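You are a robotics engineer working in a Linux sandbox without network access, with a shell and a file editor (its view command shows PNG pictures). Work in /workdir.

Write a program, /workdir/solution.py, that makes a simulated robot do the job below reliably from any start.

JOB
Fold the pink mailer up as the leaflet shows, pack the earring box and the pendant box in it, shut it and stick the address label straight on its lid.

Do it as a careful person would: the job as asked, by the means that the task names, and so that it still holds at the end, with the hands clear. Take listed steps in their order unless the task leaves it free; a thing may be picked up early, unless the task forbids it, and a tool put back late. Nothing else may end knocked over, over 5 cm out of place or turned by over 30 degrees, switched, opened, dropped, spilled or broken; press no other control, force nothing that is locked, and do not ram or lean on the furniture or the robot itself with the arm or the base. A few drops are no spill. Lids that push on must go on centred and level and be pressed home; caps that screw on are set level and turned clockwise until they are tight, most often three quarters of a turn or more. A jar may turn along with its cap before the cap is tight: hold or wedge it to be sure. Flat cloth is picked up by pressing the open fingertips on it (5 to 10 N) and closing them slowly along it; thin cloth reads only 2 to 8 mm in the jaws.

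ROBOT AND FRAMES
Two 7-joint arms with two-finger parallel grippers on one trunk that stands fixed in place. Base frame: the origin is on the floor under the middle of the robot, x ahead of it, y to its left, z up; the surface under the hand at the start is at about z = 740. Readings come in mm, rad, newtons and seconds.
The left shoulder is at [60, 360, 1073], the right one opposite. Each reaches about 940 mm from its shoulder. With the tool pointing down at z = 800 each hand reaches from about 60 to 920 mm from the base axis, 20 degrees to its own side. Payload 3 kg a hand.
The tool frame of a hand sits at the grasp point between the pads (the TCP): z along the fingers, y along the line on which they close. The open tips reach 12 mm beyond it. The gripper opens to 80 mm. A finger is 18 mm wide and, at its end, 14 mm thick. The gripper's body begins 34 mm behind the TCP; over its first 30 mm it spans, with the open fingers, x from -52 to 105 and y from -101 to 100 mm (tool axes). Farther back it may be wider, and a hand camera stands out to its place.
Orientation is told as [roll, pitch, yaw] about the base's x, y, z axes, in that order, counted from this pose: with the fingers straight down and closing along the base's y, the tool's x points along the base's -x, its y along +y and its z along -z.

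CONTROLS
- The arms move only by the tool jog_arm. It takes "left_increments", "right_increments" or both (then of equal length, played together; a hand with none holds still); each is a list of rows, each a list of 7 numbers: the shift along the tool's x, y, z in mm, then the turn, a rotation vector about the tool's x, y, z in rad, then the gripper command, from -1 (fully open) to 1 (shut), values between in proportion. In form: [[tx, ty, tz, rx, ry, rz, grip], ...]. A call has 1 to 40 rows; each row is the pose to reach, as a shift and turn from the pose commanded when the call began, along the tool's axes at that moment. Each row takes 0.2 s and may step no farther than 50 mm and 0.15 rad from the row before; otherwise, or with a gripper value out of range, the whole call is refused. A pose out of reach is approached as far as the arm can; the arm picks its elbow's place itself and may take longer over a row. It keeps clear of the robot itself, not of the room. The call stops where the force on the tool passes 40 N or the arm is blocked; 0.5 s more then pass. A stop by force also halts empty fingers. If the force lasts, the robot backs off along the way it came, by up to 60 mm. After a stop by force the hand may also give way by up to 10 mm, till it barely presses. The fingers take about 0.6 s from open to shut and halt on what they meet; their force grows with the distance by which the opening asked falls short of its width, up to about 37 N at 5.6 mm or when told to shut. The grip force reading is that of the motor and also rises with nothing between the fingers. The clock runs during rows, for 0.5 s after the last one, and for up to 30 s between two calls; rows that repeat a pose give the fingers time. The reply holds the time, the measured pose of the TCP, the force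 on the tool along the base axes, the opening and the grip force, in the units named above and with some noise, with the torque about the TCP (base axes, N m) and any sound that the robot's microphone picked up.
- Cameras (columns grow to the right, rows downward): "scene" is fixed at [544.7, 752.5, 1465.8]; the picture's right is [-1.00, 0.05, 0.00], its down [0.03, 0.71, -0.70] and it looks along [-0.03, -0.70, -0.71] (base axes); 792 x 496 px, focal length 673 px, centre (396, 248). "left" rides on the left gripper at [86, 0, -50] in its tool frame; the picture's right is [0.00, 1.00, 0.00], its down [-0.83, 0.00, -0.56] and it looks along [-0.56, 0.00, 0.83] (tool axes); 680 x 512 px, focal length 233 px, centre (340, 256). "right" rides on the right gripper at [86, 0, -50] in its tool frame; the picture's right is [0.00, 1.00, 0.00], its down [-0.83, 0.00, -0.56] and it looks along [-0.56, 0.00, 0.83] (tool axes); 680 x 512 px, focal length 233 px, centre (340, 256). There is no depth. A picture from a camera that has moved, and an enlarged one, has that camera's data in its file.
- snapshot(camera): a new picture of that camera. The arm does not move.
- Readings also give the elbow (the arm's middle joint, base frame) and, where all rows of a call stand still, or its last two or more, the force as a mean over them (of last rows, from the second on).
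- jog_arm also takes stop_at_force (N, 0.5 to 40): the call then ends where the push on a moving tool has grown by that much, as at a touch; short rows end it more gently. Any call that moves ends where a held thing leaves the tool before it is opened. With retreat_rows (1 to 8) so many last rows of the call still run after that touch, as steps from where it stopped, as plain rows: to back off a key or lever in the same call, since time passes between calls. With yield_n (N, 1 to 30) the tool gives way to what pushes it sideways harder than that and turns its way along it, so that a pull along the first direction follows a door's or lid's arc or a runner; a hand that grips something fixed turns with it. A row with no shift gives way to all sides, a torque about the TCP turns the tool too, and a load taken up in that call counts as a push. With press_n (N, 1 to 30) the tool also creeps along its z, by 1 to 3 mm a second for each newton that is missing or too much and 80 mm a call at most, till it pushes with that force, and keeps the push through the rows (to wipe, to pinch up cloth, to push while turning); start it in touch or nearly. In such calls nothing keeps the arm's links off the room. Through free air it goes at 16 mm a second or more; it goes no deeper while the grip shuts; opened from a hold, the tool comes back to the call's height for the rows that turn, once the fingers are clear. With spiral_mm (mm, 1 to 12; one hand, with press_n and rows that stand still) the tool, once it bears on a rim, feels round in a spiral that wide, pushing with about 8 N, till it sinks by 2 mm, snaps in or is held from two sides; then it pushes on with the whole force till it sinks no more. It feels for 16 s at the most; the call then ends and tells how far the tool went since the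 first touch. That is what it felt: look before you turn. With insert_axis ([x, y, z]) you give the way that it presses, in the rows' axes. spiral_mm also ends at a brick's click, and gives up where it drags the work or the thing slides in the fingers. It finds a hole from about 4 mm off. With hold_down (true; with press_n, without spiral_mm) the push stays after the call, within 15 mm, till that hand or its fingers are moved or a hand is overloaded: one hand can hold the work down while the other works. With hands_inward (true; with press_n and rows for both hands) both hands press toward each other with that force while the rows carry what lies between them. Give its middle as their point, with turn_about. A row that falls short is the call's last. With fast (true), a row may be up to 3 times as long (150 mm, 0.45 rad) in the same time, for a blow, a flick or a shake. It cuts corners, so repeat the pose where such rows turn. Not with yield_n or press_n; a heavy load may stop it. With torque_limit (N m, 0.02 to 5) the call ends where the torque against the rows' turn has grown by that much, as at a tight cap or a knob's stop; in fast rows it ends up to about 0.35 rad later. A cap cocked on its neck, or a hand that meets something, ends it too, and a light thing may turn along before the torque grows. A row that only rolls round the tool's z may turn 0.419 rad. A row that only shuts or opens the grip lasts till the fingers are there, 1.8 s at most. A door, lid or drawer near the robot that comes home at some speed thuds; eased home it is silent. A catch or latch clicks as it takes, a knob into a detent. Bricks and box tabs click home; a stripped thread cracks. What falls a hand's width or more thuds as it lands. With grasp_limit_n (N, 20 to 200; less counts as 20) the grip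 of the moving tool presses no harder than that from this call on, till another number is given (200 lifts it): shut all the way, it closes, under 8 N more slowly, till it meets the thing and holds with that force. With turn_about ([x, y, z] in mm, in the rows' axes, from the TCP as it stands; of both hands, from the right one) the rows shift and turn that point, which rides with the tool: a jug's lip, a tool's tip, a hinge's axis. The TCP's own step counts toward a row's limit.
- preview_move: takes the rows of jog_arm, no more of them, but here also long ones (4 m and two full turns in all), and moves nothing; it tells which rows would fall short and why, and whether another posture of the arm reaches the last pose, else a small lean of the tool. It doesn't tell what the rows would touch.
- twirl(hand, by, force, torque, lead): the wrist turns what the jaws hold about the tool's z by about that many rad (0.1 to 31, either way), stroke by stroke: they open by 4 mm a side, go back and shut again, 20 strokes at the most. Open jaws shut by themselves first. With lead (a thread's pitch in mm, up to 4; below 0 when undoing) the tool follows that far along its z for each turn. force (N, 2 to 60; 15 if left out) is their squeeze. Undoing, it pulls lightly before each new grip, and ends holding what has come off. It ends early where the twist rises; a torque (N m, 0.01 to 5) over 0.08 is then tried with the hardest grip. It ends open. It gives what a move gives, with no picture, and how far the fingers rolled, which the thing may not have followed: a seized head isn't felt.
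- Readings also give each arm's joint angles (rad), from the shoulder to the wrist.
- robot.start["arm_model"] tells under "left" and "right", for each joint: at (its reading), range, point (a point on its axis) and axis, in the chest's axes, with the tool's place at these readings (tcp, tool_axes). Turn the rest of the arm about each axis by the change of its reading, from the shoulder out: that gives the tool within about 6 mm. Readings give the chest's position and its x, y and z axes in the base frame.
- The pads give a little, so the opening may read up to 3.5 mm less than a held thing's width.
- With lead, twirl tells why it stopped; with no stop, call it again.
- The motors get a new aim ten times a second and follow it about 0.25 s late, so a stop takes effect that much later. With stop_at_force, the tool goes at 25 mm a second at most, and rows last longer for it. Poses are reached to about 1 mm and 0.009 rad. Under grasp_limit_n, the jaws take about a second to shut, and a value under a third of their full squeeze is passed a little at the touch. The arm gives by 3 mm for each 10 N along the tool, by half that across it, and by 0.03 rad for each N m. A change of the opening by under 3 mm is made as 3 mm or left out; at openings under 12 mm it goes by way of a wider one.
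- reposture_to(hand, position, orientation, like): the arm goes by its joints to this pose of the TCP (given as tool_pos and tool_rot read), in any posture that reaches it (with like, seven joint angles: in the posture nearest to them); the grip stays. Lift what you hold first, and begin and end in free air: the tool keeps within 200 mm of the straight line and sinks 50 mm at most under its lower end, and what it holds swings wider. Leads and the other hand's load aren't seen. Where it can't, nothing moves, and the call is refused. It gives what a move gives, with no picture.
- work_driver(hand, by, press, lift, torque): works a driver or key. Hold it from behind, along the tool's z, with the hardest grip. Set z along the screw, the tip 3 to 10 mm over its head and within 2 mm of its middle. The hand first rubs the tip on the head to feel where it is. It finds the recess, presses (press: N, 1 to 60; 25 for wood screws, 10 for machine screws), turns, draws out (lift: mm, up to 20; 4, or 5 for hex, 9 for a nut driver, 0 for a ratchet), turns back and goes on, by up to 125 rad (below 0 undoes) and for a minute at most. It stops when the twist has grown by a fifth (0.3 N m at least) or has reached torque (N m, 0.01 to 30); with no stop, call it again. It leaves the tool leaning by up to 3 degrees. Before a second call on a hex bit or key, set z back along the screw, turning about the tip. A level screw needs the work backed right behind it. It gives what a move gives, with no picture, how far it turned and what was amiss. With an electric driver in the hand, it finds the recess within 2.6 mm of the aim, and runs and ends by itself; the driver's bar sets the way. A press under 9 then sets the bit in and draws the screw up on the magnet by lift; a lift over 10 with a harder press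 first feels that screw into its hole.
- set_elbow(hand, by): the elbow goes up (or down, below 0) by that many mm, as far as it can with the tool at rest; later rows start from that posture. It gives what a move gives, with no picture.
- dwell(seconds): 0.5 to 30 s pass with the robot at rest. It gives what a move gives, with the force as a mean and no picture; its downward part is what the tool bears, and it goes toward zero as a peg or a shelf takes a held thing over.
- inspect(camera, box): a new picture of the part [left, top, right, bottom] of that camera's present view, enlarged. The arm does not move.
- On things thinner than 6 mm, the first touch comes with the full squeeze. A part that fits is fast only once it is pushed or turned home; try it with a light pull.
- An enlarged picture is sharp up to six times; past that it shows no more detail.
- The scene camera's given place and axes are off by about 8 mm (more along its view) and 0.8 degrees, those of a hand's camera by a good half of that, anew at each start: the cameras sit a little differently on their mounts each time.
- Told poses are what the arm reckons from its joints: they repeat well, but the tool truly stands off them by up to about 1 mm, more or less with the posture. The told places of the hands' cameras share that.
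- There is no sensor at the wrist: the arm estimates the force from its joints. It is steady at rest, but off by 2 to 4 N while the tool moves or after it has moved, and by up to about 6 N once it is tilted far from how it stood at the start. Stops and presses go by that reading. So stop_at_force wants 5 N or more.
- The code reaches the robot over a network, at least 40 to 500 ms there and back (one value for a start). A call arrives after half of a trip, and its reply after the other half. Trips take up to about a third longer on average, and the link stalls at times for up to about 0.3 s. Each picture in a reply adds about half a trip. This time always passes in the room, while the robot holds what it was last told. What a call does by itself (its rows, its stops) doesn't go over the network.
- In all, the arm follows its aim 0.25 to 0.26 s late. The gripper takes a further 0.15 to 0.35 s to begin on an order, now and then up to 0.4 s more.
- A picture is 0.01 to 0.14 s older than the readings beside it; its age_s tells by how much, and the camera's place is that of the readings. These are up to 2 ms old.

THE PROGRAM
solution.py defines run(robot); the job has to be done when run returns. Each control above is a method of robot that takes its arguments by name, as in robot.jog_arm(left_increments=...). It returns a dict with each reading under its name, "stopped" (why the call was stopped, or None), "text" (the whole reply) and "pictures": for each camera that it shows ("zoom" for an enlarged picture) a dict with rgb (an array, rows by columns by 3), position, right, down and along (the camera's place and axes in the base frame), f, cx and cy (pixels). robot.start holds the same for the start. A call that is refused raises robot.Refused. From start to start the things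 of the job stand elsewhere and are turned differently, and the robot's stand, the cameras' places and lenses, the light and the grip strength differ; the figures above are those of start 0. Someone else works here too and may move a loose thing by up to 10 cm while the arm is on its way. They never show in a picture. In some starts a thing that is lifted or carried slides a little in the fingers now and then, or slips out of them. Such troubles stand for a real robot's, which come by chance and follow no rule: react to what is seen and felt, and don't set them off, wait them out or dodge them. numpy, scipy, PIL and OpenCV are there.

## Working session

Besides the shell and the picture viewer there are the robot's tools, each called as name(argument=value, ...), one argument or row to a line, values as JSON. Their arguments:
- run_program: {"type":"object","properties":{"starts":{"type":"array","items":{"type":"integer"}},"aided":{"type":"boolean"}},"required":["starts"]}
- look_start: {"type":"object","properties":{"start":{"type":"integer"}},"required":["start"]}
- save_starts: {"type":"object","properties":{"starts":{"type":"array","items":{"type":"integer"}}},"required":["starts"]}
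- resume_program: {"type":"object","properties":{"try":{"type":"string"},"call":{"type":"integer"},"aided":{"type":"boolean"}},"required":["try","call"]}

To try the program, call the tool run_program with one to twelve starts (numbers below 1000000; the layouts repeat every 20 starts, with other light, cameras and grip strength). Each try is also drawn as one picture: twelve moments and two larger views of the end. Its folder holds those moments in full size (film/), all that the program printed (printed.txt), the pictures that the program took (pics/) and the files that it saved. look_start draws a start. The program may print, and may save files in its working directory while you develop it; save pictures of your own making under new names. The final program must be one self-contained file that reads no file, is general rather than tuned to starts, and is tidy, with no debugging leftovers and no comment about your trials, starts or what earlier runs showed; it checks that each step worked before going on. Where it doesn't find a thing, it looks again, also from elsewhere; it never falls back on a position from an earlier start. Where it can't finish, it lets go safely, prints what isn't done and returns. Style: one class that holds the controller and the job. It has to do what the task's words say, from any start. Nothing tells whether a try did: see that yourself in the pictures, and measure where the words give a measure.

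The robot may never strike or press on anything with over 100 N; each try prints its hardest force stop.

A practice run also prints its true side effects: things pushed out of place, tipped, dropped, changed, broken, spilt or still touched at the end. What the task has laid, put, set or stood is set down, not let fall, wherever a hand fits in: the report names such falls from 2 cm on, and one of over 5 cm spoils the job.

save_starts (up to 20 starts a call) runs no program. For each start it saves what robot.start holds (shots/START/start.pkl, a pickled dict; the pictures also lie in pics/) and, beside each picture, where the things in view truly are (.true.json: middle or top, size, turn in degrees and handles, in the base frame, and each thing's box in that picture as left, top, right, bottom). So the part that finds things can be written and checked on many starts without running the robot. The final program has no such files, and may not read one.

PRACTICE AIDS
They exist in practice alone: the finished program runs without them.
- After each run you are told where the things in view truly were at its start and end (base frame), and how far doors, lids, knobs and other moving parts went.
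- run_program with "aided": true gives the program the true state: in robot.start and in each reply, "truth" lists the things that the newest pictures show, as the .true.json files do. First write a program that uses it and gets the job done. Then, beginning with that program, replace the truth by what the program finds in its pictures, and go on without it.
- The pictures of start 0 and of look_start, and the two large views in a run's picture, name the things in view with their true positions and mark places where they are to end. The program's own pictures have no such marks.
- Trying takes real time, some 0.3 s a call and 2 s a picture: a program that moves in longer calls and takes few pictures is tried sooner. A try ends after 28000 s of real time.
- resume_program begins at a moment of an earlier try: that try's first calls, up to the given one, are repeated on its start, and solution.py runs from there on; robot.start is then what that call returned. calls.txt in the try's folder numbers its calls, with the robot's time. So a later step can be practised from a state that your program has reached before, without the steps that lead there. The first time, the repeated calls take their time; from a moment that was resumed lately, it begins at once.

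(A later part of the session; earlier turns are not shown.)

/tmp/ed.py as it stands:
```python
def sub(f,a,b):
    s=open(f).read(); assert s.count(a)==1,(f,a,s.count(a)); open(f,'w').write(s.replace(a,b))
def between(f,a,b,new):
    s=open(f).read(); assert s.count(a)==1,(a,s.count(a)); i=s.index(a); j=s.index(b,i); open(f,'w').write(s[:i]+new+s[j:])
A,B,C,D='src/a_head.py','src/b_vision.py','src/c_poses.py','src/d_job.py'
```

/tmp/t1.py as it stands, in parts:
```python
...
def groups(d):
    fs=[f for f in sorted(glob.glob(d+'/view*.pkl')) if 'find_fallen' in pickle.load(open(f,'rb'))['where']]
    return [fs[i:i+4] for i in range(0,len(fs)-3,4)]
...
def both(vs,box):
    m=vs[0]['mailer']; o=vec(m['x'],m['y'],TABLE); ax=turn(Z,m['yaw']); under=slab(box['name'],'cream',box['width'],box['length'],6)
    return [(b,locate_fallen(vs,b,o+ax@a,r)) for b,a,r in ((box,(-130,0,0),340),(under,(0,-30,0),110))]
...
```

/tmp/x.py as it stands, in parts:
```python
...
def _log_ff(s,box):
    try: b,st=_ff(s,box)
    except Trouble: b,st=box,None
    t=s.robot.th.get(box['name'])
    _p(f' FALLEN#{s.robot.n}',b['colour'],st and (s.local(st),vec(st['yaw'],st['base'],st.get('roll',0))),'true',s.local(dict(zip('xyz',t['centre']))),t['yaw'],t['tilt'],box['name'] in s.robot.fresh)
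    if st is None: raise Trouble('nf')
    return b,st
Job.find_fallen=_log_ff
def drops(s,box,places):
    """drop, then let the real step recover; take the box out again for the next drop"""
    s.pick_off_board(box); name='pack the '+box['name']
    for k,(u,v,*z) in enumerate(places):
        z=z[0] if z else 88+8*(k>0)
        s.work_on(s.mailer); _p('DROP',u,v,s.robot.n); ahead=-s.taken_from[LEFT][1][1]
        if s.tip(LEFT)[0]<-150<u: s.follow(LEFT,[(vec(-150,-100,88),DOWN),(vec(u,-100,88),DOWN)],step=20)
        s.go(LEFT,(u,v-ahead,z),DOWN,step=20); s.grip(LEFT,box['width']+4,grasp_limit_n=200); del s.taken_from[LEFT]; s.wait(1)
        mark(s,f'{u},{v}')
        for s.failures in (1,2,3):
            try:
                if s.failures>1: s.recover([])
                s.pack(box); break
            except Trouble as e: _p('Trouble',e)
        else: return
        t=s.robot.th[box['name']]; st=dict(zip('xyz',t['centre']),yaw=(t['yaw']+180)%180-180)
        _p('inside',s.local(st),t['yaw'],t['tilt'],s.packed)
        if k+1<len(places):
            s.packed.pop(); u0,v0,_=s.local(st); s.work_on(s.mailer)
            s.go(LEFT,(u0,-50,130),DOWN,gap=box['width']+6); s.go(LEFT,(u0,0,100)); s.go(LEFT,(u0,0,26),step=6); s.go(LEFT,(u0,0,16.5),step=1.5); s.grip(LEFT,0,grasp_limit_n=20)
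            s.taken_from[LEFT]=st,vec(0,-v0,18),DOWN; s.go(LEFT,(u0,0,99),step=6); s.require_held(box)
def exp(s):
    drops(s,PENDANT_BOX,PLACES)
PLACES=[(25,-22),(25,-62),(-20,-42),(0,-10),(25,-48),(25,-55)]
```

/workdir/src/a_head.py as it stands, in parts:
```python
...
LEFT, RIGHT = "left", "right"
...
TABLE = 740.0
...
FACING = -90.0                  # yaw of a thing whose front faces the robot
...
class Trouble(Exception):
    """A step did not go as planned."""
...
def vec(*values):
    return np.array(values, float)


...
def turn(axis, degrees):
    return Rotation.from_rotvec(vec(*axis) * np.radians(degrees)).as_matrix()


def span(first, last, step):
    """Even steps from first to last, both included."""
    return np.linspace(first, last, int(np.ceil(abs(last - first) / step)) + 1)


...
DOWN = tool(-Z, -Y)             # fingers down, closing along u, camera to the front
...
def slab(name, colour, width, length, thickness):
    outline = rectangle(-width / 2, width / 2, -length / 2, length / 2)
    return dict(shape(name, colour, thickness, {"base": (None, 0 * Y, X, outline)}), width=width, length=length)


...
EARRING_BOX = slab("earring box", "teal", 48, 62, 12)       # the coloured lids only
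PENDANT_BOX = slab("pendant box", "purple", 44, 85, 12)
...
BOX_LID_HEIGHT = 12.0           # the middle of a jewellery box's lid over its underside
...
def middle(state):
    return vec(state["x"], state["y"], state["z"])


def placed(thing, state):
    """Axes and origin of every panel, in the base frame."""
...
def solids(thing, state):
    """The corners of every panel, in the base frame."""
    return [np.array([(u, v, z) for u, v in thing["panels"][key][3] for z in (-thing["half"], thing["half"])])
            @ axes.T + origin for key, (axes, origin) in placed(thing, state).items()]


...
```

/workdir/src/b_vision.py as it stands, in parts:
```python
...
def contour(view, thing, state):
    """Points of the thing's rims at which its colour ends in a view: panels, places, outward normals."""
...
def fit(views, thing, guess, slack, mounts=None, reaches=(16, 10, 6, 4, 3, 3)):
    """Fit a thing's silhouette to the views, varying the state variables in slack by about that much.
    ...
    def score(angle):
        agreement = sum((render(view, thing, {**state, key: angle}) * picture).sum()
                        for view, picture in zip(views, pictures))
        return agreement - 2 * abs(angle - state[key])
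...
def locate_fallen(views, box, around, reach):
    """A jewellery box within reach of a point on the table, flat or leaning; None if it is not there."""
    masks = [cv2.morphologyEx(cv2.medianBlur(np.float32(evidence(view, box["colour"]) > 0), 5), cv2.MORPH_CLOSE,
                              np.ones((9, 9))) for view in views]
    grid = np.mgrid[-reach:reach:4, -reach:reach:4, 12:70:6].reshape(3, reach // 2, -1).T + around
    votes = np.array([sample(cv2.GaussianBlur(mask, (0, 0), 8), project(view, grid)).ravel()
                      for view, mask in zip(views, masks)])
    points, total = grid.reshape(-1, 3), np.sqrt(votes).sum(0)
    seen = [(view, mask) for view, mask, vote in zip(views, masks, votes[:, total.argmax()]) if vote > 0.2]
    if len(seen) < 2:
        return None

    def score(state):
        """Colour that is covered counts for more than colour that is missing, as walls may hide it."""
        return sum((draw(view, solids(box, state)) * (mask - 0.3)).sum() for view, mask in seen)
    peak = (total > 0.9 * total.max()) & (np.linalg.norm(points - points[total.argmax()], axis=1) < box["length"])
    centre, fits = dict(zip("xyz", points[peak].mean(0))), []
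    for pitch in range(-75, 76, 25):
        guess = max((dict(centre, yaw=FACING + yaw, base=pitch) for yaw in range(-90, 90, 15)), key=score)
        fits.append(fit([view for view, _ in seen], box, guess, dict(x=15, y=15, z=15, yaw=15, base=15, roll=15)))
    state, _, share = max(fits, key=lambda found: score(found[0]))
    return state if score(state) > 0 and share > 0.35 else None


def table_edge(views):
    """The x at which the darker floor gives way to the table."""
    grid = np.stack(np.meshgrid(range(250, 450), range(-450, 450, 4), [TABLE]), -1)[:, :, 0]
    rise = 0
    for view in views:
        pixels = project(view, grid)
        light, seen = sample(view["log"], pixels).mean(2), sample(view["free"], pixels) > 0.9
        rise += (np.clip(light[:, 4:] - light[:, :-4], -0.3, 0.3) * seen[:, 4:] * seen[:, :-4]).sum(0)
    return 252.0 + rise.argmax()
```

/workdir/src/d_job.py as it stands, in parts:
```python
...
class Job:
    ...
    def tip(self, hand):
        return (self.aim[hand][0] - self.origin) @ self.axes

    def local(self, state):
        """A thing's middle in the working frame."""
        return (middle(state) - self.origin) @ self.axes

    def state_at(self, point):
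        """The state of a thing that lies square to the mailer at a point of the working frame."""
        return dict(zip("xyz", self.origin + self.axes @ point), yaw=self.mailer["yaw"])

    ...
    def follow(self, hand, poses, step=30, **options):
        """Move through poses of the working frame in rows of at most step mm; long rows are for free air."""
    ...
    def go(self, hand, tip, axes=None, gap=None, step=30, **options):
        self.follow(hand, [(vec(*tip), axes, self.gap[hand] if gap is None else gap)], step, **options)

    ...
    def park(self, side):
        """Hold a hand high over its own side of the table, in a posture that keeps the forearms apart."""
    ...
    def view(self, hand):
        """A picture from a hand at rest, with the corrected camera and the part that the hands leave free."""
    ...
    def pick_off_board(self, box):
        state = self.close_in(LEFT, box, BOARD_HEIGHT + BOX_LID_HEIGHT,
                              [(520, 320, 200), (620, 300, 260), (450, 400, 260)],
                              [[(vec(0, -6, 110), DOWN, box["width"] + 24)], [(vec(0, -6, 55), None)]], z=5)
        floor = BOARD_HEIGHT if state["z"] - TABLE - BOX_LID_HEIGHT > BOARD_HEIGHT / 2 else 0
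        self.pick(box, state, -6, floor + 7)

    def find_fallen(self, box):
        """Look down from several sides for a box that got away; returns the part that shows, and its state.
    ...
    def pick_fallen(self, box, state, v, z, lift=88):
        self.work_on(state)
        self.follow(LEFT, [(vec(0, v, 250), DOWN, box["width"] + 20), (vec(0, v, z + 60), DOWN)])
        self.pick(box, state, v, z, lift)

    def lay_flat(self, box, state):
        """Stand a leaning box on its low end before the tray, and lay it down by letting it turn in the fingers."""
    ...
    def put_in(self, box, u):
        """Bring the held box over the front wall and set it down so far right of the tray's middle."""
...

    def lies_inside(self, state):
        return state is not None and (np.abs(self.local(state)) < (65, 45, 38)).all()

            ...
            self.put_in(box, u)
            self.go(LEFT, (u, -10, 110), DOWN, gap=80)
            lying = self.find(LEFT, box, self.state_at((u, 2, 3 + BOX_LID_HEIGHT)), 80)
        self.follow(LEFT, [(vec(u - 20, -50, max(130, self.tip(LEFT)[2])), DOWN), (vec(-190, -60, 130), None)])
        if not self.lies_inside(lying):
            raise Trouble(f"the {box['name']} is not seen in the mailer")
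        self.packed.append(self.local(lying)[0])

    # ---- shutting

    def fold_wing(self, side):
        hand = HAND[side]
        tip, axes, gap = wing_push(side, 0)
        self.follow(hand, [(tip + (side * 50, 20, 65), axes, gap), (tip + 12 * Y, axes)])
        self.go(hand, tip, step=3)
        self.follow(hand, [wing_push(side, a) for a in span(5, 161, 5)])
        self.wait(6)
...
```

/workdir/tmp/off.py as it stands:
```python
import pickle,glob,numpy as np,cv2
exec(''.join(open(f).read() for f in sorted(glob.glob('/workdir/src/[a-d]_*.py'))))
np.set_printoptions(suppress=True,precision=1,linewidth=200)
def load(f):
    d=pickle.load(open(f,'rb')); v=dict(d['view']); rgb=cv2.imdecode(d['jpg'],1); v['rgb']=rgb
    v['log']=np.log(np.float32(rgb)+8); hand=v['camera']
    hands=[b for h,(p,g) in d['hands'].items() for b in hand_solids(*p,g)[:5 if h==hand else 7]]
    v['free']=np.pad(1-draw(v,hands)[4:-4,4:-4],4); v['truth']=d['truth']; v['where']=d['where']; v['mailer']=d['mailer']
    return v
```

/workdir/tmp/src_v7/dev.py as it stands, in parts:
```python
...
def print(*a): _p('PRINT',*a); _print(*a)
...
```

resume_program(
  try="096_start2013",
  call=297,
  aided=true,
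)

```text
start 2013: the program ran to its end; ended at 785 s after 124 calls; force stops 0; side effects: none; picture: runs/111_start2013/film.png
truly, at the start (base frame, mm): pink mailer middle [505.0, 15.0, 741.0], turned -96.0 degrees; earring box middle [524.0, 349.0, 760.0], turned -100.0 degrees; pink mailer inside top [509.0, 15.0, 743.0], turned -96.0 degrees; pendant box middle [633.0, 329.0, 760.0], turned -100.0 degrees; address label middle [504.0, -332.0, 815.0], turned -61.0 degrees; order board middle [583.0, 338.0, 745.0], turned -100.0 degrees; pink mailer left inner wall middle [523.0, 195.0, 741.0], turned to 0.0 degrees (shut 90.0, open 0.0); pink mailer left wall top middle [520.0, 162.0, 741.0], turned to 0.0 degrees (shut 90.0, open 0.0); pink mailer left back ear middle [598.0, 110.0, 741.0], turned to 0.0 degrees (shut 90.0, open 0.0); pink mailer left outer wall middle [516.0, 129.0, 741.0], turned to -0.0 degrees (shut 90.0, open 0.0); label feeder middle [541.0, -311.0, 777.0], turned -61.0 degrees; pink mailer left lid wing middle [681.0, 93.0, 741.0], turned to 0.0 degrees (shut 90.0, open 0.0); pink mailer left front ear middle [433.0, 126.0, 741.0], turned to -0.0 degrees (shut 90.0, open 0.0); pink mailer right lid wing middle [663.0, -95.0, 741.0], turned to 0.0 degrees (shut 90.0, open 0.0); pink mailer right back ear middle [578.0, -96.0, 741.0], turned to 0.0 degrees (shut 90.0, open 0.0); pink mailer right inner wall middle [488.0, -165.0, 741.0], turned to 0.0 degrees (shut 90.0, open 0.0)
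truly, at the end (base frame, mm): pink mailer middle [519.0, 12.0, 741.0], turned -87.0 degrees; earring box middle [524.0, 349.0, 760.0], turned -100.0 degrees; pink mailer inside top [523.0, 12.0, 743.0], turned -87.0 degrees; pendant box middle [513.0, -12.0, 752.0], turned -87.0 degrees; address label middle [504.0, -332.0, 815.0], turned -61.0 degrees; pink mailer lid middle [576.0, 15.0, 855.0], turned to -1.4 degrees (shut 90.0, open 0.0); pink mailer right wall top middle [523.0, -68.0, 803.0], turned to 89.6 degrees (shut 90.0, open 0.0); pink mailer back wall middle [574.0, 15.0, 772.0], turned to 89.1 degrees (shut 90.0, open 0.0); pink mailer front wall middle [465.0, 9.0, 772.0], turned to 89.4 degrees (shut 90.0, open 0.0); pink mailer left wall top middle [515.0, 92.0, 803.0], turned to 88.2 degrees (shut 90.0, open 0.0); pink mailer tuck flap middle [579.0, 15.0, 934.0], turned to 0.0 degrees (shut 90.0, open 0.0); pink mailer right lid wing middle [581.0, -79.0, 855.0], turned to 0.7 degrees (shut 90.0, open 0.0); pink mailer right inner wall middle [523.0, -64.0, 773.0], turned to 89.7 degrees (shut 90.0, open 0.0); pink mailer right outer wall middle [524.0, -71.0, 772.0], turned to 89.5 degrees (shut 90.0, open 0.0); pink mailer right front ear middle [493.0, -70.0, 771.0], turned to 89.5 degrees (shut 90.0, open 0.0); pink mailer left inner wall middle [515.0, 88.0, 773.0], turned to 91.1 degrees (shut 90.0, open 0.0)
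truly, parts that move: pink mailer left inner wall turns from 90 (shut) to 0 (open) degrees: 0 at the start, 0 to 91.1 on the way, 91.1 at the end; pink mailer left wall top turns from 90 (shut) to 0 (open) degrees: 0 at the start, 0 to 89.3 on the way, 88.2 at the end; pink mailer left back ear turns from 90 (shut) to 0 (open) degrees: 0 at the start, 0 to 0 on the way, 0 at the end; pink mailer left outer wall turns from 90 (shut) to 0 (open) degrees: -0 at the start, -0 to 89.6 on the way, 89.5 at the end; pink mailer left lid wing turns from 90 (shut) to 0 (open) degrees: 0 at the start, 0 to 0.2 on the way, 0.2 at the end; pink mailer left front ear turns from 90 (shut) to 0 (open) degrees: -0 at the start, -0 to 89.5 on the way, 89.5 at the end; pink mailer right lid wing turns from 90 (shut) to 0 (open) degrees: 0 at the start, 0 to 0.7 on the way, 0.7 at the end; pink mailer right back ear turns from 90 (shut) to 0 (open) degrees: 0 at the start, 0 to 89.5 on the way, 89.5 at the end
```

```bash
cd /workdir && ls -d runs/11*; ./lv 111_2013 'DROP|FALLEN|inside|Trace|Error|Trouble|STOP|F#|HEARD' 200 | sed 's/array//g;s/drops:[0-9]*,exp:[0-9]*//'
```

```text
runs/110_start2013
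runs/111_start2013
 F#300 close_in:935,pick_off_board:1243, pendant box [635. 328.6 -100.4 23. 0. ] err [2. -0.4 -0.4]
 F#303 close_in:943,pick_off_board:1243, pendant box [632.2 328.6 -100.4 27. 0. ] err [-0.8 -0.4 -0.4]
 F#306 close_in:943,pick_off_board:1243, pendant box [632.2 328.4 -100.5 25.2 0. ] err [-0.8 -0.6 -0.5]
DROP 25 -22 311
 FALLEN#329 purple (([26.1, -15.9, 40.9]), ([-90.1, -43.9, 0.2])) true [25.9 -17.8 38. ] -90.0 43 True
 FALLEN#352 purple (([1. , -115.3, 12.6]), ([-90.3, 0.1, 3. ])) true [1.3 -114.9 9. ] -90.0 0 True
 F#363 put_in:1294,pack:1321, pendant box [522.8 3.8 -90.2 90.9 1.7] err [4.8 -0.2 -0.2]
 F#371 pack:1323, pendant box [518.1 6.6 -90.3 15. 0. ] err [1.1 -0.4 -0.3]
inside [24.4 -2.5 12. ] -90.0 0 [np.float64(24.80221831162179)]
DROP 25 -62 378
 FALLEN#395 cream (([26.1, -102. , 18.7]), ([-89.4, 0.1, 10. ])) true [26.2 -132.5 9. ] -90.0 180 True
 F#406 put_in:1294,pack:1321, pendant box None err None
 F#414 pack:1323, pendant box [507.5 -1.9 -179.7 15. 0. ] err [16.5 -6.9 -90.7]
inside [26.4 -29.2 38. ] -89.0 139 [np.float64(33.26218748180109)]
Traceback (most recent call last):
<run_path>.Trouble: the pendant box is not between the fingers
```

```bash
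cd /workdir && python3 /tmp/t1.py 111:2:u | sed 's/array//g'; cat > /tmp/t6.py <<'EOF'
exec(open('/workdir/tmp/off.py').read())
for d in sorted(glob.glob('/workdir/runs/096_start*'))+glob.glob('/workdir/runs/11[01]_*'):
    out=[]
    for f in sorted(glob.glob(d+'/view*.pkl')):
        dd=pickle.load(open(f,'rb'))
        if not dd['where'].startswith(('seen_inside','pack')): continue
        v=load(f); m=v['mailer']; o=vec(m['x'],m['y'],TABLE); ax=turn(Z,m['yaw']); tip=(dd['hands']['left'][0][0]-o)@ax
        if abs(tip[1]+10)>3: continue
        box=PENDANT_BOX if tip[0]>0 else EARRING_BOX; t=v['truth'].get(box['name'])
        if t and t['tilt']>90: box=slab(box['name'],'cream',44,85,6)
        g=dict(zip('xyz',o+ax@vec(tip[0],2,15)),yaw=m['yaw'])
        st,_,sh=fit([v],box,g,dict(x=15,y=15,yaw=15)); out.append((box['name'][0],round(float(sh),2),t and (middle(st)-t['centre'])[:2],t and t['tilt']))
    print(d[-13:],*out)
EOF
python3 /tmp/t6.py | sed 's/array//g'
```

```text
111 2 None (([30.5,  0.1,  9.7]), ([-89.4,   0.1,  10. ])) true [387.0, 5.0, 749.0] -90.0 180
096_start2010 ('p', 0.0, ([ -92.7, -322.5]), 0) ('p', 0.78, ([0.4, 0. ]), 0) ('e', 0.98, ([ 1.8, -0.3]), 0)
096_start2011 ('p', 0.78, ([0.8, 0.3]), 0) ('e', 0.98, ([ 1.1, -0. ]), 0)
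096_start2012 ('p', 0.8, ([ 0. , -0.4]), 0) ('e', 0.91, ([ 0.6, -0.6]), 0)
096_start2013 ('p', 0.78, ([1.1, 0.1]), 0) ('e', 0.91, ([0.9, 0.4]), 0)
096_start2014 ('p', 0.83, ([0.1, 0.6]), 0) ('e', 0.98, ([0. , 0.2]), 0)
096_start2015 ('p', 0.81, ([ 0.6, -0.2]), 0) ('e', 0.96, ([ 0.9, -0.7]), 0)
096_start2016 ('p', 0.81, ([ 0.6, -0.6]), 0) ('e', 0.96, ([-0.3, -1.1]), 0)
096_start2017 ('p', 0.78, ([-0.2, -1.1]), 0) ('e', 1.0, ([ 1.3, -1.1]), 0)
096_start2018 ('p', 0.8, ([ 1.1, -1.2]), 0) ('e', 0.94, ([ 1.6, -0.7]), 0)
096_start2019 ('p', 0.8, ([1.1, 0.3]), 0) ('e', 0.94, ([0.7, 0.3]), 0)
111_start2013 ('p', 0.78, ([ 1.1, -0.4]), 0) ('p', 0.23, ([37.,  1.]), 139)
110_start2013 ('p', 0.78, ([1. , 0.2]), 0)
```

View /workdir/tmp/p.png

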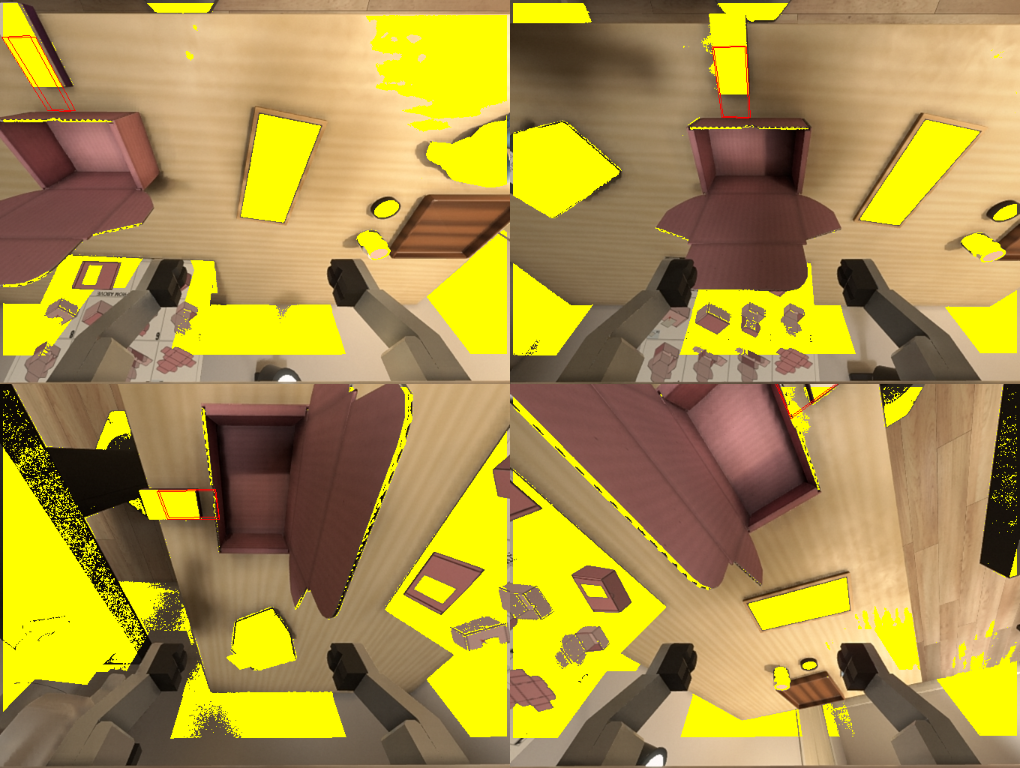

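```bash
cd /workdir && python3 - <<'EOF'
exec(open('/tmp/ed.py').read())
sub(B,'''for yaw in range(-90, 90, 15)), key=score)
''','''for yaw in range(-90, 90, 15)), key=score)
        along = placed(box, guess)["base"][0] @ Y
        guess = max((guess | dict(zip("xyz", middle(guess) + along * by)) for by in range(-40, 41, 10)), key=score)
''')
between(D,'    def lies_inside','    # ---- shutting','''    def seen_packed(self, box, u):
        """The box's state if it shows where it was put, else None."""
        self.go(LEFT, (u, -10, 110), DOWN, gap=80)
        state, _, share = fit([self.view(LEFT)], box, self.state_at((u, 2, 3 + BOX_LID_HEIGHT)), dict(x=9, y=9, yaw=9))
        return state if share > 0.6 else None

    def fetch_fallen(self, box, u):
        """Pack a box from wherever it has come to lie; returns its state in the tray."""
        for _ in range(4):
            box, state = self.find_fallen(box)
            if abs(state["base"]) > 30:
                self.lay_flat(box, state)
            elif (np.abs(self.local(state)) < (65, 45, 38)).all():
                return state
            else:
                self.pick_fallen(box, state, -18, max(7, state["z"] - TABLE - 5))
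                self.put_in(box, u)
        raise Trouble(f"the {box['name']} does not lie in the mailer")

    def pack(self, box):
        """Put a box in the tray, beside the other one."""
        u = 25 if not self.packed else np.clip(self.packed[0] - 49 * np.sign(self.packed[0]), -32, 32)
        state = None
        if not self.failures:
            self.pick_off_board(box)
            self.put_in(box, u)
            state = self.seen_packed(box, u)
        self.packed.append(self.local(state or self.fetch_fallen(box, u))[0])
        self.follow(LEFT, [(vec(u - 20, -50, max(130, self.tip(LEFT)[2])), DOWN), (vec(-190, -60, 130), None)])

''')
EOF
python3 /tmp/t1.py 108 109 110 111 | sed 's/array//g'; awk 'length>120' src/[a-d]_*.py; python3 -V
```

```text
108 0 (([ 0.3, -0.3,  4.4]), ([-88.1,  -1.2,  -6.3])) None true [509.0, 256.0, 749.0] -89.0 0
108 1 (([-1. , -0. ,  3.3]), ([-93.3,  -1.5,  -9.8])) None true [425.0, 179.0, 749.0] -94.0 0
108 2 (([-2.9, -0.9,  1.2]), ([-89. ,  46.7,   0.7])) None true [428.0, 15.0, 777.0] -91.0 46
108 3 (([-0.4, -0.9,  3. ]), ([-89.8,   0.1,   2.9])) None true [407.0, 30.0, 749.0] -90.0 0
108 4 (([-2.5, -1.4,  1.1]), ([-87.6,  60. ,  -0. ])) None true [441.0, 5.0, 781.0] -89.0 60
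108 5 (([-1.1, -1.4,  3.2]), ([-89.7,  -0. ,   3.4])) None true [406.0, 30.0, 749.0] -90.0 0
108 6 None (([-1.2, -0.5,  9.1]), ([-78.2,   1. ,  11.4])) true [393.0, -24.0, 749.0] -79.0 180
109 0 (([ 1.7, -0.7,  3.1]), ([-89.7, -57.3,   1. ])) None true [490.0, 6.0, 783.0] -90.0 56
110 0 (([ 2.7, -1.1,  2.2]), ([-89.5, -54.2,   0.4])) None true [491.0, -1.0, 782.0] -89.0 53
110 1 (([-0.1,  0.3,  3.6]), ([-90.2,   0. ,   3.1])) None true [406.0, 28.0, 749.0] -90.0 0
111 0 (([ 1.9, -0.2,  2.9]), ([-90.1, -43.9,   0.2])) (([-47.7,  18.2,  68.9]), ([-85.8, -74.9,   9.2])) true [502.0, 3.0, 778.0] -90.0 43
111 1 (([-0.4,  0.2,  3.6]), ([-90.3,   0.1,   3. ])) None true [405.0, 28.0, 749.0] -90.0 0
111 2 None None true [387.0, 5.0, 749.0] -90.0 180
Python 3.13.15
```

```bash
cd /workdir && cat > /tmp/t7.py <<'EOF'
__name__='x'
exec(open('/tmp/t1.py').read())
_f=fit
def fit(views,*a,**k):
    r=_f(views,*a,**k); print(len(views),vec(*[a[1][k] for k in('x','y','z','yaw','base')]),vec(*[r[0].get(k,0) for k in('x','y','z','yaw','base','roll')]),round(r[2],2),[len(contour(v,a[0],r[0])) for v in views]); return r
vs=[load(f) for f in groups('/workdir/runs/111_start2013')[2]]
both(vs,PENDANT_BOX)
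EOF
python3 /tmp/t7.py
```

```text
4 [ 419.9   19.   756.9 -150.   -75. ] [ 413.1   13.5  753.8 -159.9  -69.2   17.2] 0.07 [62, 64, 67, 27]
4 [393.8  14.6 797.2 -75.  -50. ] [393.8  14.6 797.2 -75.  -50.    0. ] 0.0 [32, 64, 64, 13]
4 [383.6  11.9 783.5 -75.  -25. ] [383.6  11.9 783.5 -75.  -25.    0. ] 0.0 [33, 56, 64, 11]
4 [392.6   6.3 766.6 -60.    0. ] [392.6   6.3 766.6 -60.    0.    0. ] 0.0 [42, 64, 64, 16]
4 [393.   -4.4 749.7 -45.   25. ] [393.   -4.4 749.7 -45.   25.    0. ] 0.0 [57, 64, 64, 9]
4 [ 418.6    2.   789.6 -180.    50. ] [ 418.6    2.   789.6 -180.    50.     0. ] 0.0 [37, 64, 64, 16]
4 [ 420.6   13.8  795.6 -165.    75. ] [ 416.6   13.8  792.6 -181.7   77.4  -17. ] 0.17 [41, 64, 64, 15]
```

```bash
cd /workdir && python3 - <<'EOF'
exec(open('/tmp/ed.py').read())
between(B,"    peak = (total > 0.9","def table_edge",'''    peak = (total > 0.9 * total.max()) & (np.linalg.norm(points - points[total.argmax()], axis=1) < box["length"])
    fits = []
    for pitch in range(-75, 76, 25):
        guess = dict(zip("xyz", points[peak].mean(0)), yaw=FACING, base=pitch)
        for key, most in [("yaw", 75), *[(key, most) for most in (30, 20, 10) for key in ("x", "y", "z", "yaw")]]:
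            guess = max(({**guess, key: guess[key] + by} for by in span(-most, most, 10)), key=score)
        whole = [view for view, _ in seen if len(contour(view, box, guess)) > 35]
        if len(whole) > 1:
            fits.append(fit(whole, box, guess, dict(x=15, y=15, z=15, yaw=15, base=15, roll=15)))
    state, _, share = max(fits, key=lambda found: score(found[0]), default=(None, None, 0))
    return state if share > 0.35 and score(state) > 0 else None


''')
EOF
time python3 /tmp/t1.py 106 107 108 109 110 111 | sed 's/array//g'; awk 'length>120' src/[a-d]_*.py
```

```text
106 0 (([0.4, 0.5, 4.4]), ([-91. ,  -0.9,  -5.9])) None true [509.0, 256.0, 749.0] -92.0 0
107 0 (([-0. , -0. ,  4.4]), ([-89.3,  -1.1,  -6.6])) None true [509.0, 255.0, 749.0] -90.0 0
107 1 (([-0.7,  0. ,  3.4]), ([-90.5,  -0.9,  -9.3])) None true [426.0, 182.0, 749.0] -91.0 0
108 0 (([ 0.3, -0.3,  4.4]), ([-88.1,  -1.2,  -6.3])) None true [509.0, 256.0, 749.0] -89.0 0
108 1 (([-1. , -0.1,  3.4]), ([-93.1,  -1.8,  -9.9])) None true [425.0, 179.0, 749.0] -94.0 0
108 2 (([-2.9, -0.7,  1.5]), ([-88.5,  47.1,   0.2])) (([ 34.1, -16.6,  32.6]), ([-87.5, -76.6,   4.2])) true [428.0, 15.0, 777.0] -91.0 46
108 3 (([-0.3, -1. ,  2.9]), ([-89.8,   0. ,   2.9])) None true [407.0, 30.0, 749.0] -90.0 0
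108 4 (([-2.6, -1.4,  1. ]), ([-87.5,  60.1,   0. ])) None true [441.0, 5.0, 781.0] -89.0 60
108 5 (([-0.9, -1.5,  3.1]), ([-89.8,  -0.2,   3.3])) None true [406.0, 30.0, 749.0] -90.0 0
108 6 None (([-1.1, -0.5,  9.1]), ([-78.2,   1. ,  11.3])) true [393.0, -24.0, 749.0] -79.0 180
109 0 (([ 1.7, -1.2,  3.3]), ([-90. , -57.3,  -0. ])) None true [490.0, 6.0, 783.0] -90.0 56
110 0 (([ 2.7, -1.1,  2.2]), ([-89.5, -54.2,   0.4])) (([-25. , -20.3,  10.2]), ([-101. ,  -73.1,  -35.2])) true [491.0, -1.0, 782.0] -89.0 53
110 1 (([-0. ,  0.2,  3.5]), ([-90.2,   0.1,   3. ])) None true [406.0, 28.0, 749.0] -90.0 0
111 0 (([ 1.9, -0.2,  2.9]), ([-90.1, -43.9,   0.2])) (([-34.6,  13.9,  11.6]), ([-85.8, -78.2,  18.3])) true [502.0, 3.0, 778.0] -90.0 43
111 1 (([-0.3,  0. ,  3.4]), ([-90.5,  -0.2,   3. ])) None true [405.0, 28.0, 749.0] -90.0 0
111 2 None (([-1.1, -0.8,  6. ]), ([-89.7,   0.3,   2.3])) true [387.0, 5.0, 749.0] -90.0 180
real	0m15.583s
user	0m15.302s
sys	0m0.241s
```

```bash
cd /workdir && sed -i 's/^PLACES=.*/PLACES=[(-20,-42),(0,-10),(25,-48),(25,-55),(-78,-50),(25,-62)]/' /tmp/x.py && ./mk2 x 96_2013 13
```

```text
resume 096_start2013 call 297
```

resume_program(
  try="096_start2013",
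  call=297,
  aided=true,
)

```text
start 2013: the program ran to its end; ended at 645 s after 41 calls; force stops 0; side effects: order pendant was dropped, not set down; pendant box was let fall 8 cm into its place; picture: runs/112_start2013/film.png
truly, at the start (base frame, mm): pink mailer middle [505.0, 15.0, 741.0], turned -96.0 degrees; earring box middle [524.0, 349.0, 760.0], turned -100.0 degrees; pink mailer inside top [509.0, 15.0, 743.0], turned -96.0 degrees; pendant box middle [633.0, 329.0, 760.0], turned -100.0 degrees; address label middle [504.0, -332.0, 815.0], turned -61.0 degrees; order board middle [583.0, 338.0, 745.0], turned -100.0 degrees; pink mailer left inner wall middle [523.0, 195.0, 741.0], turned to 0.0 degrees (shut 90.0, open 0.0); pink mailer left wall top middle [520.0, 162.0, 741.0], turned to 0.0 degrees (shut 90.0, open 0.0); pink mailer left back ear middle [598.0, 110.0, 741.0], turned to 0.0 degrees (shut 90.0, open 0.0); pink mailer left outer wall middle [516.0, 129.0, 741.0], turned to -0.0 degrees (shut 90.0, open 0.0); label feeder middle [541.0, -311.0, 777.0], turned -61.0 degrees; pink mailer left lid wing middle [681.0, 93.0, 741.0], turned to 0.0 degrees (shut 90.0, open 0.0); pink mailer left front ear middle [433.0, 126.0, 741.0], turned to -0.0 degrees (shut 90.0, open 0.0); pink mailer right lid wing middle [663.0, -95.0, 741.0], turned to 0.0 degrees (shut 90.0, open 0.0); pink mailer right back ear middle [578.0, -96.0, 741.0], turned to 0.0 degrees (shut 90.0, open 0.0); pink mailer right inner wall middle [488.0, -165.0, 741.0], turned to 0.0 degrees (shut 90.0, open 0.0)
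truly, at the end (base frame, mm): pink mailer middle [520.0, 30.0, 741.0], turned -90.0 degrees; earring box middle [524.0, 349.0, 760.0], turned -100.0 degrees; pink mailer inside top [524.0, 30.0, 743.0], turned -90.0 degrees; pendant box middle [519.0, 48.0, 752.0], turned -136.0 degrees; address label middle [504.0, -332.0, 815.0], turned -61.0 degrees; pink mailer lid middle [576.0, 29.0, 855.0], turned to -0.5 degrees (shut 90.0, open 0.0); pink mailer left wall top middle [520.0, 110.0, 803.0], turned to 88.3 degrees (shut 90.0, open 0.0); pink mailer left lid wing middle [576.0, 124.0, 855.0], turned to 0.2 degrees (shut 90.0, open 0.0); pink mailer left inner wall middle [520.0, 106.0, 773.0], turned to 91.1 degrees (shut 90.0, open 0.0); pink mailer back wall middle [574.0, 29.0, 772.0], turned to 89.3 degrees (shut 90.0, open 0.0); pink mailer front wall middle [466.0, 30.0, 772.0], turned to 89.3 degrees (shut 90.0, open 0.0); pink mailer tuck flap middle [577.0, 29.0, 934.0], turned to 0.0 degrees (shut 90.0, open 0.0); pink mailer left outer wall middle [520.0, 113.0, 772.0], turned to 89.5 degrees (shut 90.0, open 0.0); pink mailer right wall top middle [520.0, -51.0, 803.0], turned to 89.6 degrees (shut 90.0, open 0.0); pink mailer right inner wall middle [520.0, -47.0, 773.0], turned to 89.7 degrees (shut 90.0, open 0.0); pink mailer right lid wing middle [575.0, -65.0, 855.0], turned to 0.7 degrees (shut 90.0, open 0.0)
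truly, parts that move: pink mailer left inner wall turns from 90 (shut) to 0 (open) degrees: 0 at the start, 0 to 91.1 on the way, 91.1 at the end; pink mailer left wall top turns from 90 (shut) to 0 (open) degrees: 0 at the start, 0 to 89.3 on the way, 88.3 at the end; pink mailer left back ear turns from 90 (shut) to 0 (open) degrees: 0 at the start, 0 to 0 on the way, 0 at the end; pink mailer left outer wall turns from 90 (shut) to 0 (open) degrees: -0 at the start, -0 to 89.6 on the way, 89.5 at the end; pink mailer left lid wing turns from 90 (shut) to 0 (open) degrees: 0 at the start, 0 to 0.2 on the way, 0.2 at the end; pink mailer left front ear turns from 90 (shut) to 0 (open) degrees: -0 at the start, -0 to 89.5 on the way, 89.5 at the end; pink mailer right lid wing turns from 90 (shut) to 0 (open) degrees: 0 at the start, 0 to 0.7 on the way, 0.7 at the end; pink mailer right back ear turns from 90 (shut) to 0 (open) degrees: 0 at the start, 0 to 0 on the way, 0 at the end
```

```bash
cd /workdir && ./lv 112_2013 'DROP|FALLEN|inside|Trace|Error|Trouble|STOP|F#|HEARD' 200 | sed 's/array//g;s/drops:[0-9]*,exp:[0-9]*//' | tail -n +4
```

```text
DROP -20 -42 311
 FALLEN#330 purple (([-20.2, -4.2, 15.7]), ([-135.8, -1. , 1. ])) true [-20.2 -4. 12. ] -136.0 0 True
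inside [-20.2 -4. 12. ] -136.0 0 [np.float64(-20.211224806654112)]
Traceback (most recent call last):
<run_path>.Trouble: the pendant box is not between the fingers
```

```bash
cd /workdir && sed -i 's/^PLACES=.*/PLACES=[(25,-62),(25,-68),(25,-48),(25,-55),(-78,-50)]/' /tmp/x.py && ./mk2 x 96_2013 13
```

```text
resume 096_start2013 call 297
```

resume_program(
  try="096_start2013",
  call=297,
  aided=true,
)

```text
start 2013: the program ran to its end; ended at 1022 s after 301 calls; force stops 5, the hardest at 58 N; side effects: order box front is still touched; order box left side is still touched; order pendant was dropped, not set down; pendant box was let fall 7 cm into its place; picture: runs/113_start2013/film.png
truly, at the start (base frame, mm): pink mailer middle [505.0, 15.0, 741.0], turned -96.0 degrees; earring box middle [524.0, 349.0, 760.0], turned -100.0 degrees; pink mailer inside top [509.0, 15.0, 743.0], turned -96.0 degrees; pendant box middle [633.0, 329.0, 760.0], turned -100.0 degrees; address label middle [504.0, -332.0, 815.0], turned -61.0 degrees; order board middle [583.0, 338.0, 745.0], turned -100.0 degrees; pink mailer left inner wall middle [523.0, 195.0, 741.0], turned to 0.0 degrees (shut 90.0, open 0.0); pink mailer left wall top middle [520.0, 162.0, 741.0], turned to 0.0 degrees (shut 90.0, open 0.0); pink mailer left back ear middle [598.0, 110.0, 741.0], turned to 0.0 degrees (shut 90.0, open 0.0); pink mailer left outer wall middle [516.0, 129.0, 741.0], turned to -0.0 degrees (shut 90.0, open 0.0); label feeder middle [541.0, -311.0, 777.0], turned -61.0 degrees; pink mailer left lid wing middle [681.0, 93.0, 741.0], turned to 0.0 degrees (shut 90.0, open 0.0); pink mailer left front ear middle [433.0, 126.0, 741.0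], turned to -0.0 degrees (shut 90.0, open 0.0); pink mailer right lid wing middle [663.0, -95.0, 741.0], turned to 0.0 degrees (shut 90.0, open 0.0); pink mailer right back ear middle [578.0, -96.0, 741.0], turned to 0.0 degrees (shut 90.0, open 0.0); pink mailer right inner wall middle [488.0, -165.0, 741.0], turned to 0.0 degrees (shut 90.0, open 0.0)
truly, at the end (base frame, mm): pink mailer middle [520.0, 27.0, 741.0], turned -89.0 degrees; earring box middle [524.0, 349.0, 760.0], turned -100.0 degrees; pink mailer inside top [524.0, 27.0, 743.0], turned -89.0 degrees; pendant box middle [472.0, 135.0, 762.0], turned -92.0 degrees; address label middle [504.0, -332.0, 815.0], turned -61.0 degrees; pink mailer front wall middle [466.0, 27.0, 772.0], turned to 91.0 degrees (shut 90.0, open 0.0); pink mailer left wall top middle [519.0, 108.0, 803.0], turned to 88.2 degrees (shut 90.0, open 0.0); pink mailer left inner wall middle [519.0, 104.0, 773.0], turned to 91.1 degrees (shut 90.0, open 0.0); pink mailer left outer wall middle [519.0, 111.0, 772.0], turned to 89.5 degrees (shut 90.0, open 0.0); pink mailer left back ear middle [549.0, 108.0, 771.0], turned to 89.5 degrees (shut 90.0, open 0.0); pink mailer back wall middle [574.0, 28.0, 772.0], turned to 89.5 degrees (shut 90.0, open 0.0); pink mailer lid middle [575.0, 28.0, 855.0], turned to -0.2 degrees (shut 90.0, open 0.0); pink mailer left lid wing middle [574.0, 122.0, 855.0], turned to 0.2 degrees (shut 90.0, open 0.0); pink mailer right wall top middle [521.0, -53.0, 803.0], turned to 89.8 degrees (shut 90.0, open 0.0); pink mailer right inner wall middle [521.0, -49.0, 773.0], turned to 89.6 degrees (shut 90.0, open 0.0); pink mailer right outer wall middle [521.0, -56.0, 772.0], turned to 89.5 degrees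 (shut 90.0, open 0.0)
truly, parts that move: pink mailer left inner wall turns from 90 (shut) to 0 (open) degrees: 0 at the start, 0 to 91.1 on the way, 91.1 at the end; pink mailer left wall top turns from 90 (shut) to 0 (open) degrees: 0 at the start, 0 to 89.3 on the way, 88.2 at the end; pink mailer left back ear turns from 90 (shut) to 0 (open) degrees: 0 at the start, 0 to 89.5 on the way, 89.5 at the end; pink mailer left outer wall turns from 90 (shut) to 0 (open) degrees: -0 at the start, -0 to 89.6 on the way, 89.5 at the end; pink mailer left lid wing turns from 90 (shut) to 0 (open) degrees: 0 at the start, 0 to 0.2 on the way, 0.2 at the end; pink mailer left front ear turns from 90 (shut) to 0 (open) degrees: -0 at the start, -0 to 89.5 on the way, 89.5 at the end; pink mailer right lid wing turns from 90 (shut) to 0 (open) degrees: 0 at the start, 0 to 0.7 on the way, 0.7 at the end; pink mailer right back ear turns from 90 (shut) to 0 (open) degrees: 0 at the start, 0 to 0 on the way, 0 at the end
```

```bash
cd /workdir && ./lv 113_2013 'DROP|FALLEN|inside|Trace|Error|Trouble|STOP|F#|HEARD' 200 | sed 's/array//g;s/drops:[0-9]*,exp:[0-9]*//' | tail -n +4
```

```text
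DROP 25 -62 311
 FALLEN#329 cream (([30.1, -134.1, 15.5]), ([-86.9, 0.5, 2.3])) true [29.3 -132.8 9. ] -87.0 180 True
 STOP 330 jog_arm stopped in row 11 (right hand): the force on the tool passed its limit at 47 N (the readings are from after the stop) (hand on the other arm); the commanded pose is now the measured 
Trouble the left hand was stopped in row 11 (right hand): the force on the tool passed its limit at 47 N (the readings are from after the stop) (hand on the other arm); the commanded pose is now the m
 FALLEN#366 cream (([29.5, -132.7, 14.4]), ([-86.6, 0.5, 9.5])) true [28.7 -131.9 9. ] -87.0 180 True
 F#377 put_in:1298,fetch_fallen:1326,pack:1337, pendant box [526. 4.7 -89.9 90.5 1.9] err [8. 0.7 0.1]
 FALLEN#396 cream (([25.3, -7.1, 21. ]), ([-89.3, -1.2, 10. ])) true [24.8 -6.1 22. ] -90.0 180 False
inside [24.8 -6.1 22. ] -90.0 180 [np.float64(25.342790356897016)]
DROP 25 -68 403
 FALLEN#420 purple (([56.2, -134.7, 13.9]), ([-78.6, 3.3, -4.9])) true [57.3 -134.3 9. ] -80.0 0 True
 F#431 put_in:1298,fetch_fallen:1326,pack:1337, pendant box [523.2 7.3 -91.3 89.4 1.6] err [5.2 0.3 -0.3]
 FALLEN#451 purple (([25.6, -3.6, 15.8]), ([-91.1, -0.2, 2.9])) true [25.2 -3. 12. ] -91.0 0 True
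inside [25.2 -3. 12. ] -91.0 0 [np.float64(25.602524779201755)]
DROP 25 -48 459
 FALLEN#476 cream (([27.8, 9.8, 18.1]), ([-89.5, -0.5, 2.1])) true [26. -47. 91.] -91.0 0 False
inside [26. -47. 91.] -91.0 0 [np.float64(27.815512821758663)]
DROP 25 -55 483
 FALLEN#500 cream (([25.5, 0.9, 18.6]), ([-88.9, 0.9, 2.6])) true [25.2 1. 12. ] -90.0 180 True
inside [25.2 1. 12. ] -90.0 180 [np.float64(25.548740134454132)]
DROP -78 -50 507
 FALLEN#524 purple None true [-103.1 -48.3 22. ] -92.0 90 True
Trouble nf
 FALLEN#558 purple None true [-105.8 -48.7 22. ] -92.0 90 True
Trouble nf
 FALLEN#592 cream (([-47.6, -70.5, -12.2]), ([-78.1, 74.7, -33.6])) true [-105.8 -48.9 22. ] -92.0 90 True
 STOP 594 jog_arm stopped in row 3 (left hand): the force on the tool passed its limit at 46 N (the readings are from after the stop); the commanded pose is now the measured one | follow:1564,settle:7
 STOP 596 jog_arm stopped in row 2 (left hand): the force on the tool passed its limit at 58 N (the readings are from after the stop); the commanded pose is now the measured one | follow:1564,go:798,p
 STOP 597 jog_arm stopped in row 3 (left hand): the force on the tool passed its limit at 50 N (the readings are from after the stop); the commanded pose is now the measured one | follow:1564,go:798,p
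 STOP 598 jog_arm stopped in row 3 (left hand): the force on the tool passed its limit at 48 N (the readings are from after the stop); the commanded pose is now the measured one | follow:1564,go:798,p
Trouble the left hand was stopped in row 3 (left hand): the force on the tool passed its limit at 48 N (the readings are from after the stop); the commanded pose is now the measured one
```

```bash
cd /workdir && python3 - <<'EOF'
exec(open('/tmp/ed.py').read())
between(B,"    state, _, share = max(fits, key=lambda found: score(found[0]), default","def table_edge",'''    resting = [state for state, _, share in fits if share > 0.35 and score(state) > 0
               and abs(state["roll"]) < 35 and -8 < solids(box, state)[0][:, 2].min() - TABLE < 35]
    return max(resting, key=score, default=None)


''')
sub(D,'''returns its state in the tray."""
''','''returns its state in the tray."""
        self.park(1)
''')
s=open('/tmp/x.py').read()
s=s.replace("drops(s,PENDANT_BOX,PLACES)","s.packed=[25]; drops(s,EARRING_BOX,PLACES)")
s=s[:s.index('PLACES=[')]+"PLACES=[(-24,-35),(-24,-72),(-24,-48),(-24,-62),(-24,-55)]\n"
s=s.replace("t=s.robot.th[box['name']]; st=dict(zip('xyz',t['centre']),yaw=(t['yaw']+180)%180-180)","t=s.robot.th[box['name']]; st=s.last")
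s=s.replace("    return b,st\n","    s.last=st; return b,st\n")
open('/tmp/x.py','w').write(s)
EOF
python3 /tmp/t1.py 106 107 108 109 110 111 112 113 | sed 's/array//g'; ./mk2 x 96_2014 14
```

```text
106 0 (([0.4, 0.5, 4.4]), ([-91. ,  -0.9,  -5.9])) None true [509.0, 256.0, 749.0] -92.0 0
107 0 (([-0. , -0. ,  4.4]), ([-89.3,  -1.1,  -6.6])) None true [509.0, 255.0, 749.0] -90.0 0
107 1 (([-0.7,  0. ,  3.4]), ([-90.5,  -0.9,  -9.3])) None true [426.0, 182.0, 749.0] -91.0 0
108 0 (([ 0.3, -0.3,  4.4]), ([-88.1,  -1.2,  -6.3])) None true [509.0, 256.0, 749.0] -89.0 0
108 1 (([-1. , -0.1,  3.4]), ([-93.1,  -1.8,  -9.9])) None true [425.0, 179.0, 749.0] -94.0 0
108 2 (([-2.9, -0.7,  1.5]), ([-88.5,  47.1,   0.2])) (([ 34.1, -16.6,  32.6]), ([-87.5, -76.6,   4.2])) true [428.0, 15.0, 777.0] -91.0 46
108 3 (([-0.3, -1. ,  2.9]), ([-89.8,   0. ,   2.9])) None true [407.0, 30.0, 749.0] -90.0 0
108 4 (([-2.6, -1.4,  1. ]), ([-87.5,  60.1,   0. ])) None true [441.0, 5.0, 781.0] -89.0 60
108 5 (([-0.9, -1.5,  3.1]), ([-89.8,  -0.2,   3.3])) None true [406.0, 30.0, 749.0] -90.0 0
108 6 None (([-1.1, -0.5,  9.1]), ([-78.2,   1. ,  11.3])) true [393.0, -24.0, 749.0] -79.0 180
109 0 (([ 1.7, -1.2,  3.3]), ([-90. , -57.3,  -0. ])) None true [490.0, 6.0, 783.0] -90.0 56
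110 0 (([ 2.7, -1.1,  2.2]), ([-89.5, -54.2,   0.4])) None true [491.0, -1.0, 782.0] -89.0 53
110 1 (([-0. ,  0.2,  3.5]), ([-90.2,   0.1,   3. ])) None true [406.0, 28.0, 749.0] -90.0 0
111 0 (([ 1.9, -0.2,  2.9]), ([-90.1, -43.9,   0.2])) (([-34.6,  13.9,  11.6]), ([-85.8, -78.2,  18.3])) true [502.0, 3.0, 778.0] -90.0 43
111 1 (([-0.3,  0. ,  3.4]), ([-90.5,  -0.2,   3. ])) None true [405.0, 28.0, 749.0] -90.0 0
111 2 None (([-1.1, -0.8,  6. ]), ([-89.7,   0.3,   2.3])) true [387.0, 5.0, 749.0] -90.0 180
112 0 (([-0.2,  0. ,  3.7]), ([-135.8,   -1. ,    1. ])) None true [516.0, 49.0, 752.0] -136.0 0
113 0 None (([-1.3, -0.7,  6.5]), ([-86.9,   0.5,   2.3])) true [387.0, 0.0, 749.0] -87.0 180
113 1 None (([-0.8, -0.8,  5.4]), ([-86.6,   0.5,   9.5])) true [387.0, 0.0, 749.0] -87.0 180
resume 096_start2014 call 384Traceback (most recent call last):
  File "/tmp/t1.py", line 24, in <module>
    print(r,i,*[st and (middle(st)-t['centre'],vec(st['yaw'],st['base'],st.get('roll',0))) for b,st in res],'true',t['centre'],t['yaw'],t['tilt'])
                                   ~^^^^^^^^^^
TypeError: 'NoneType' object is not subscriptable
```

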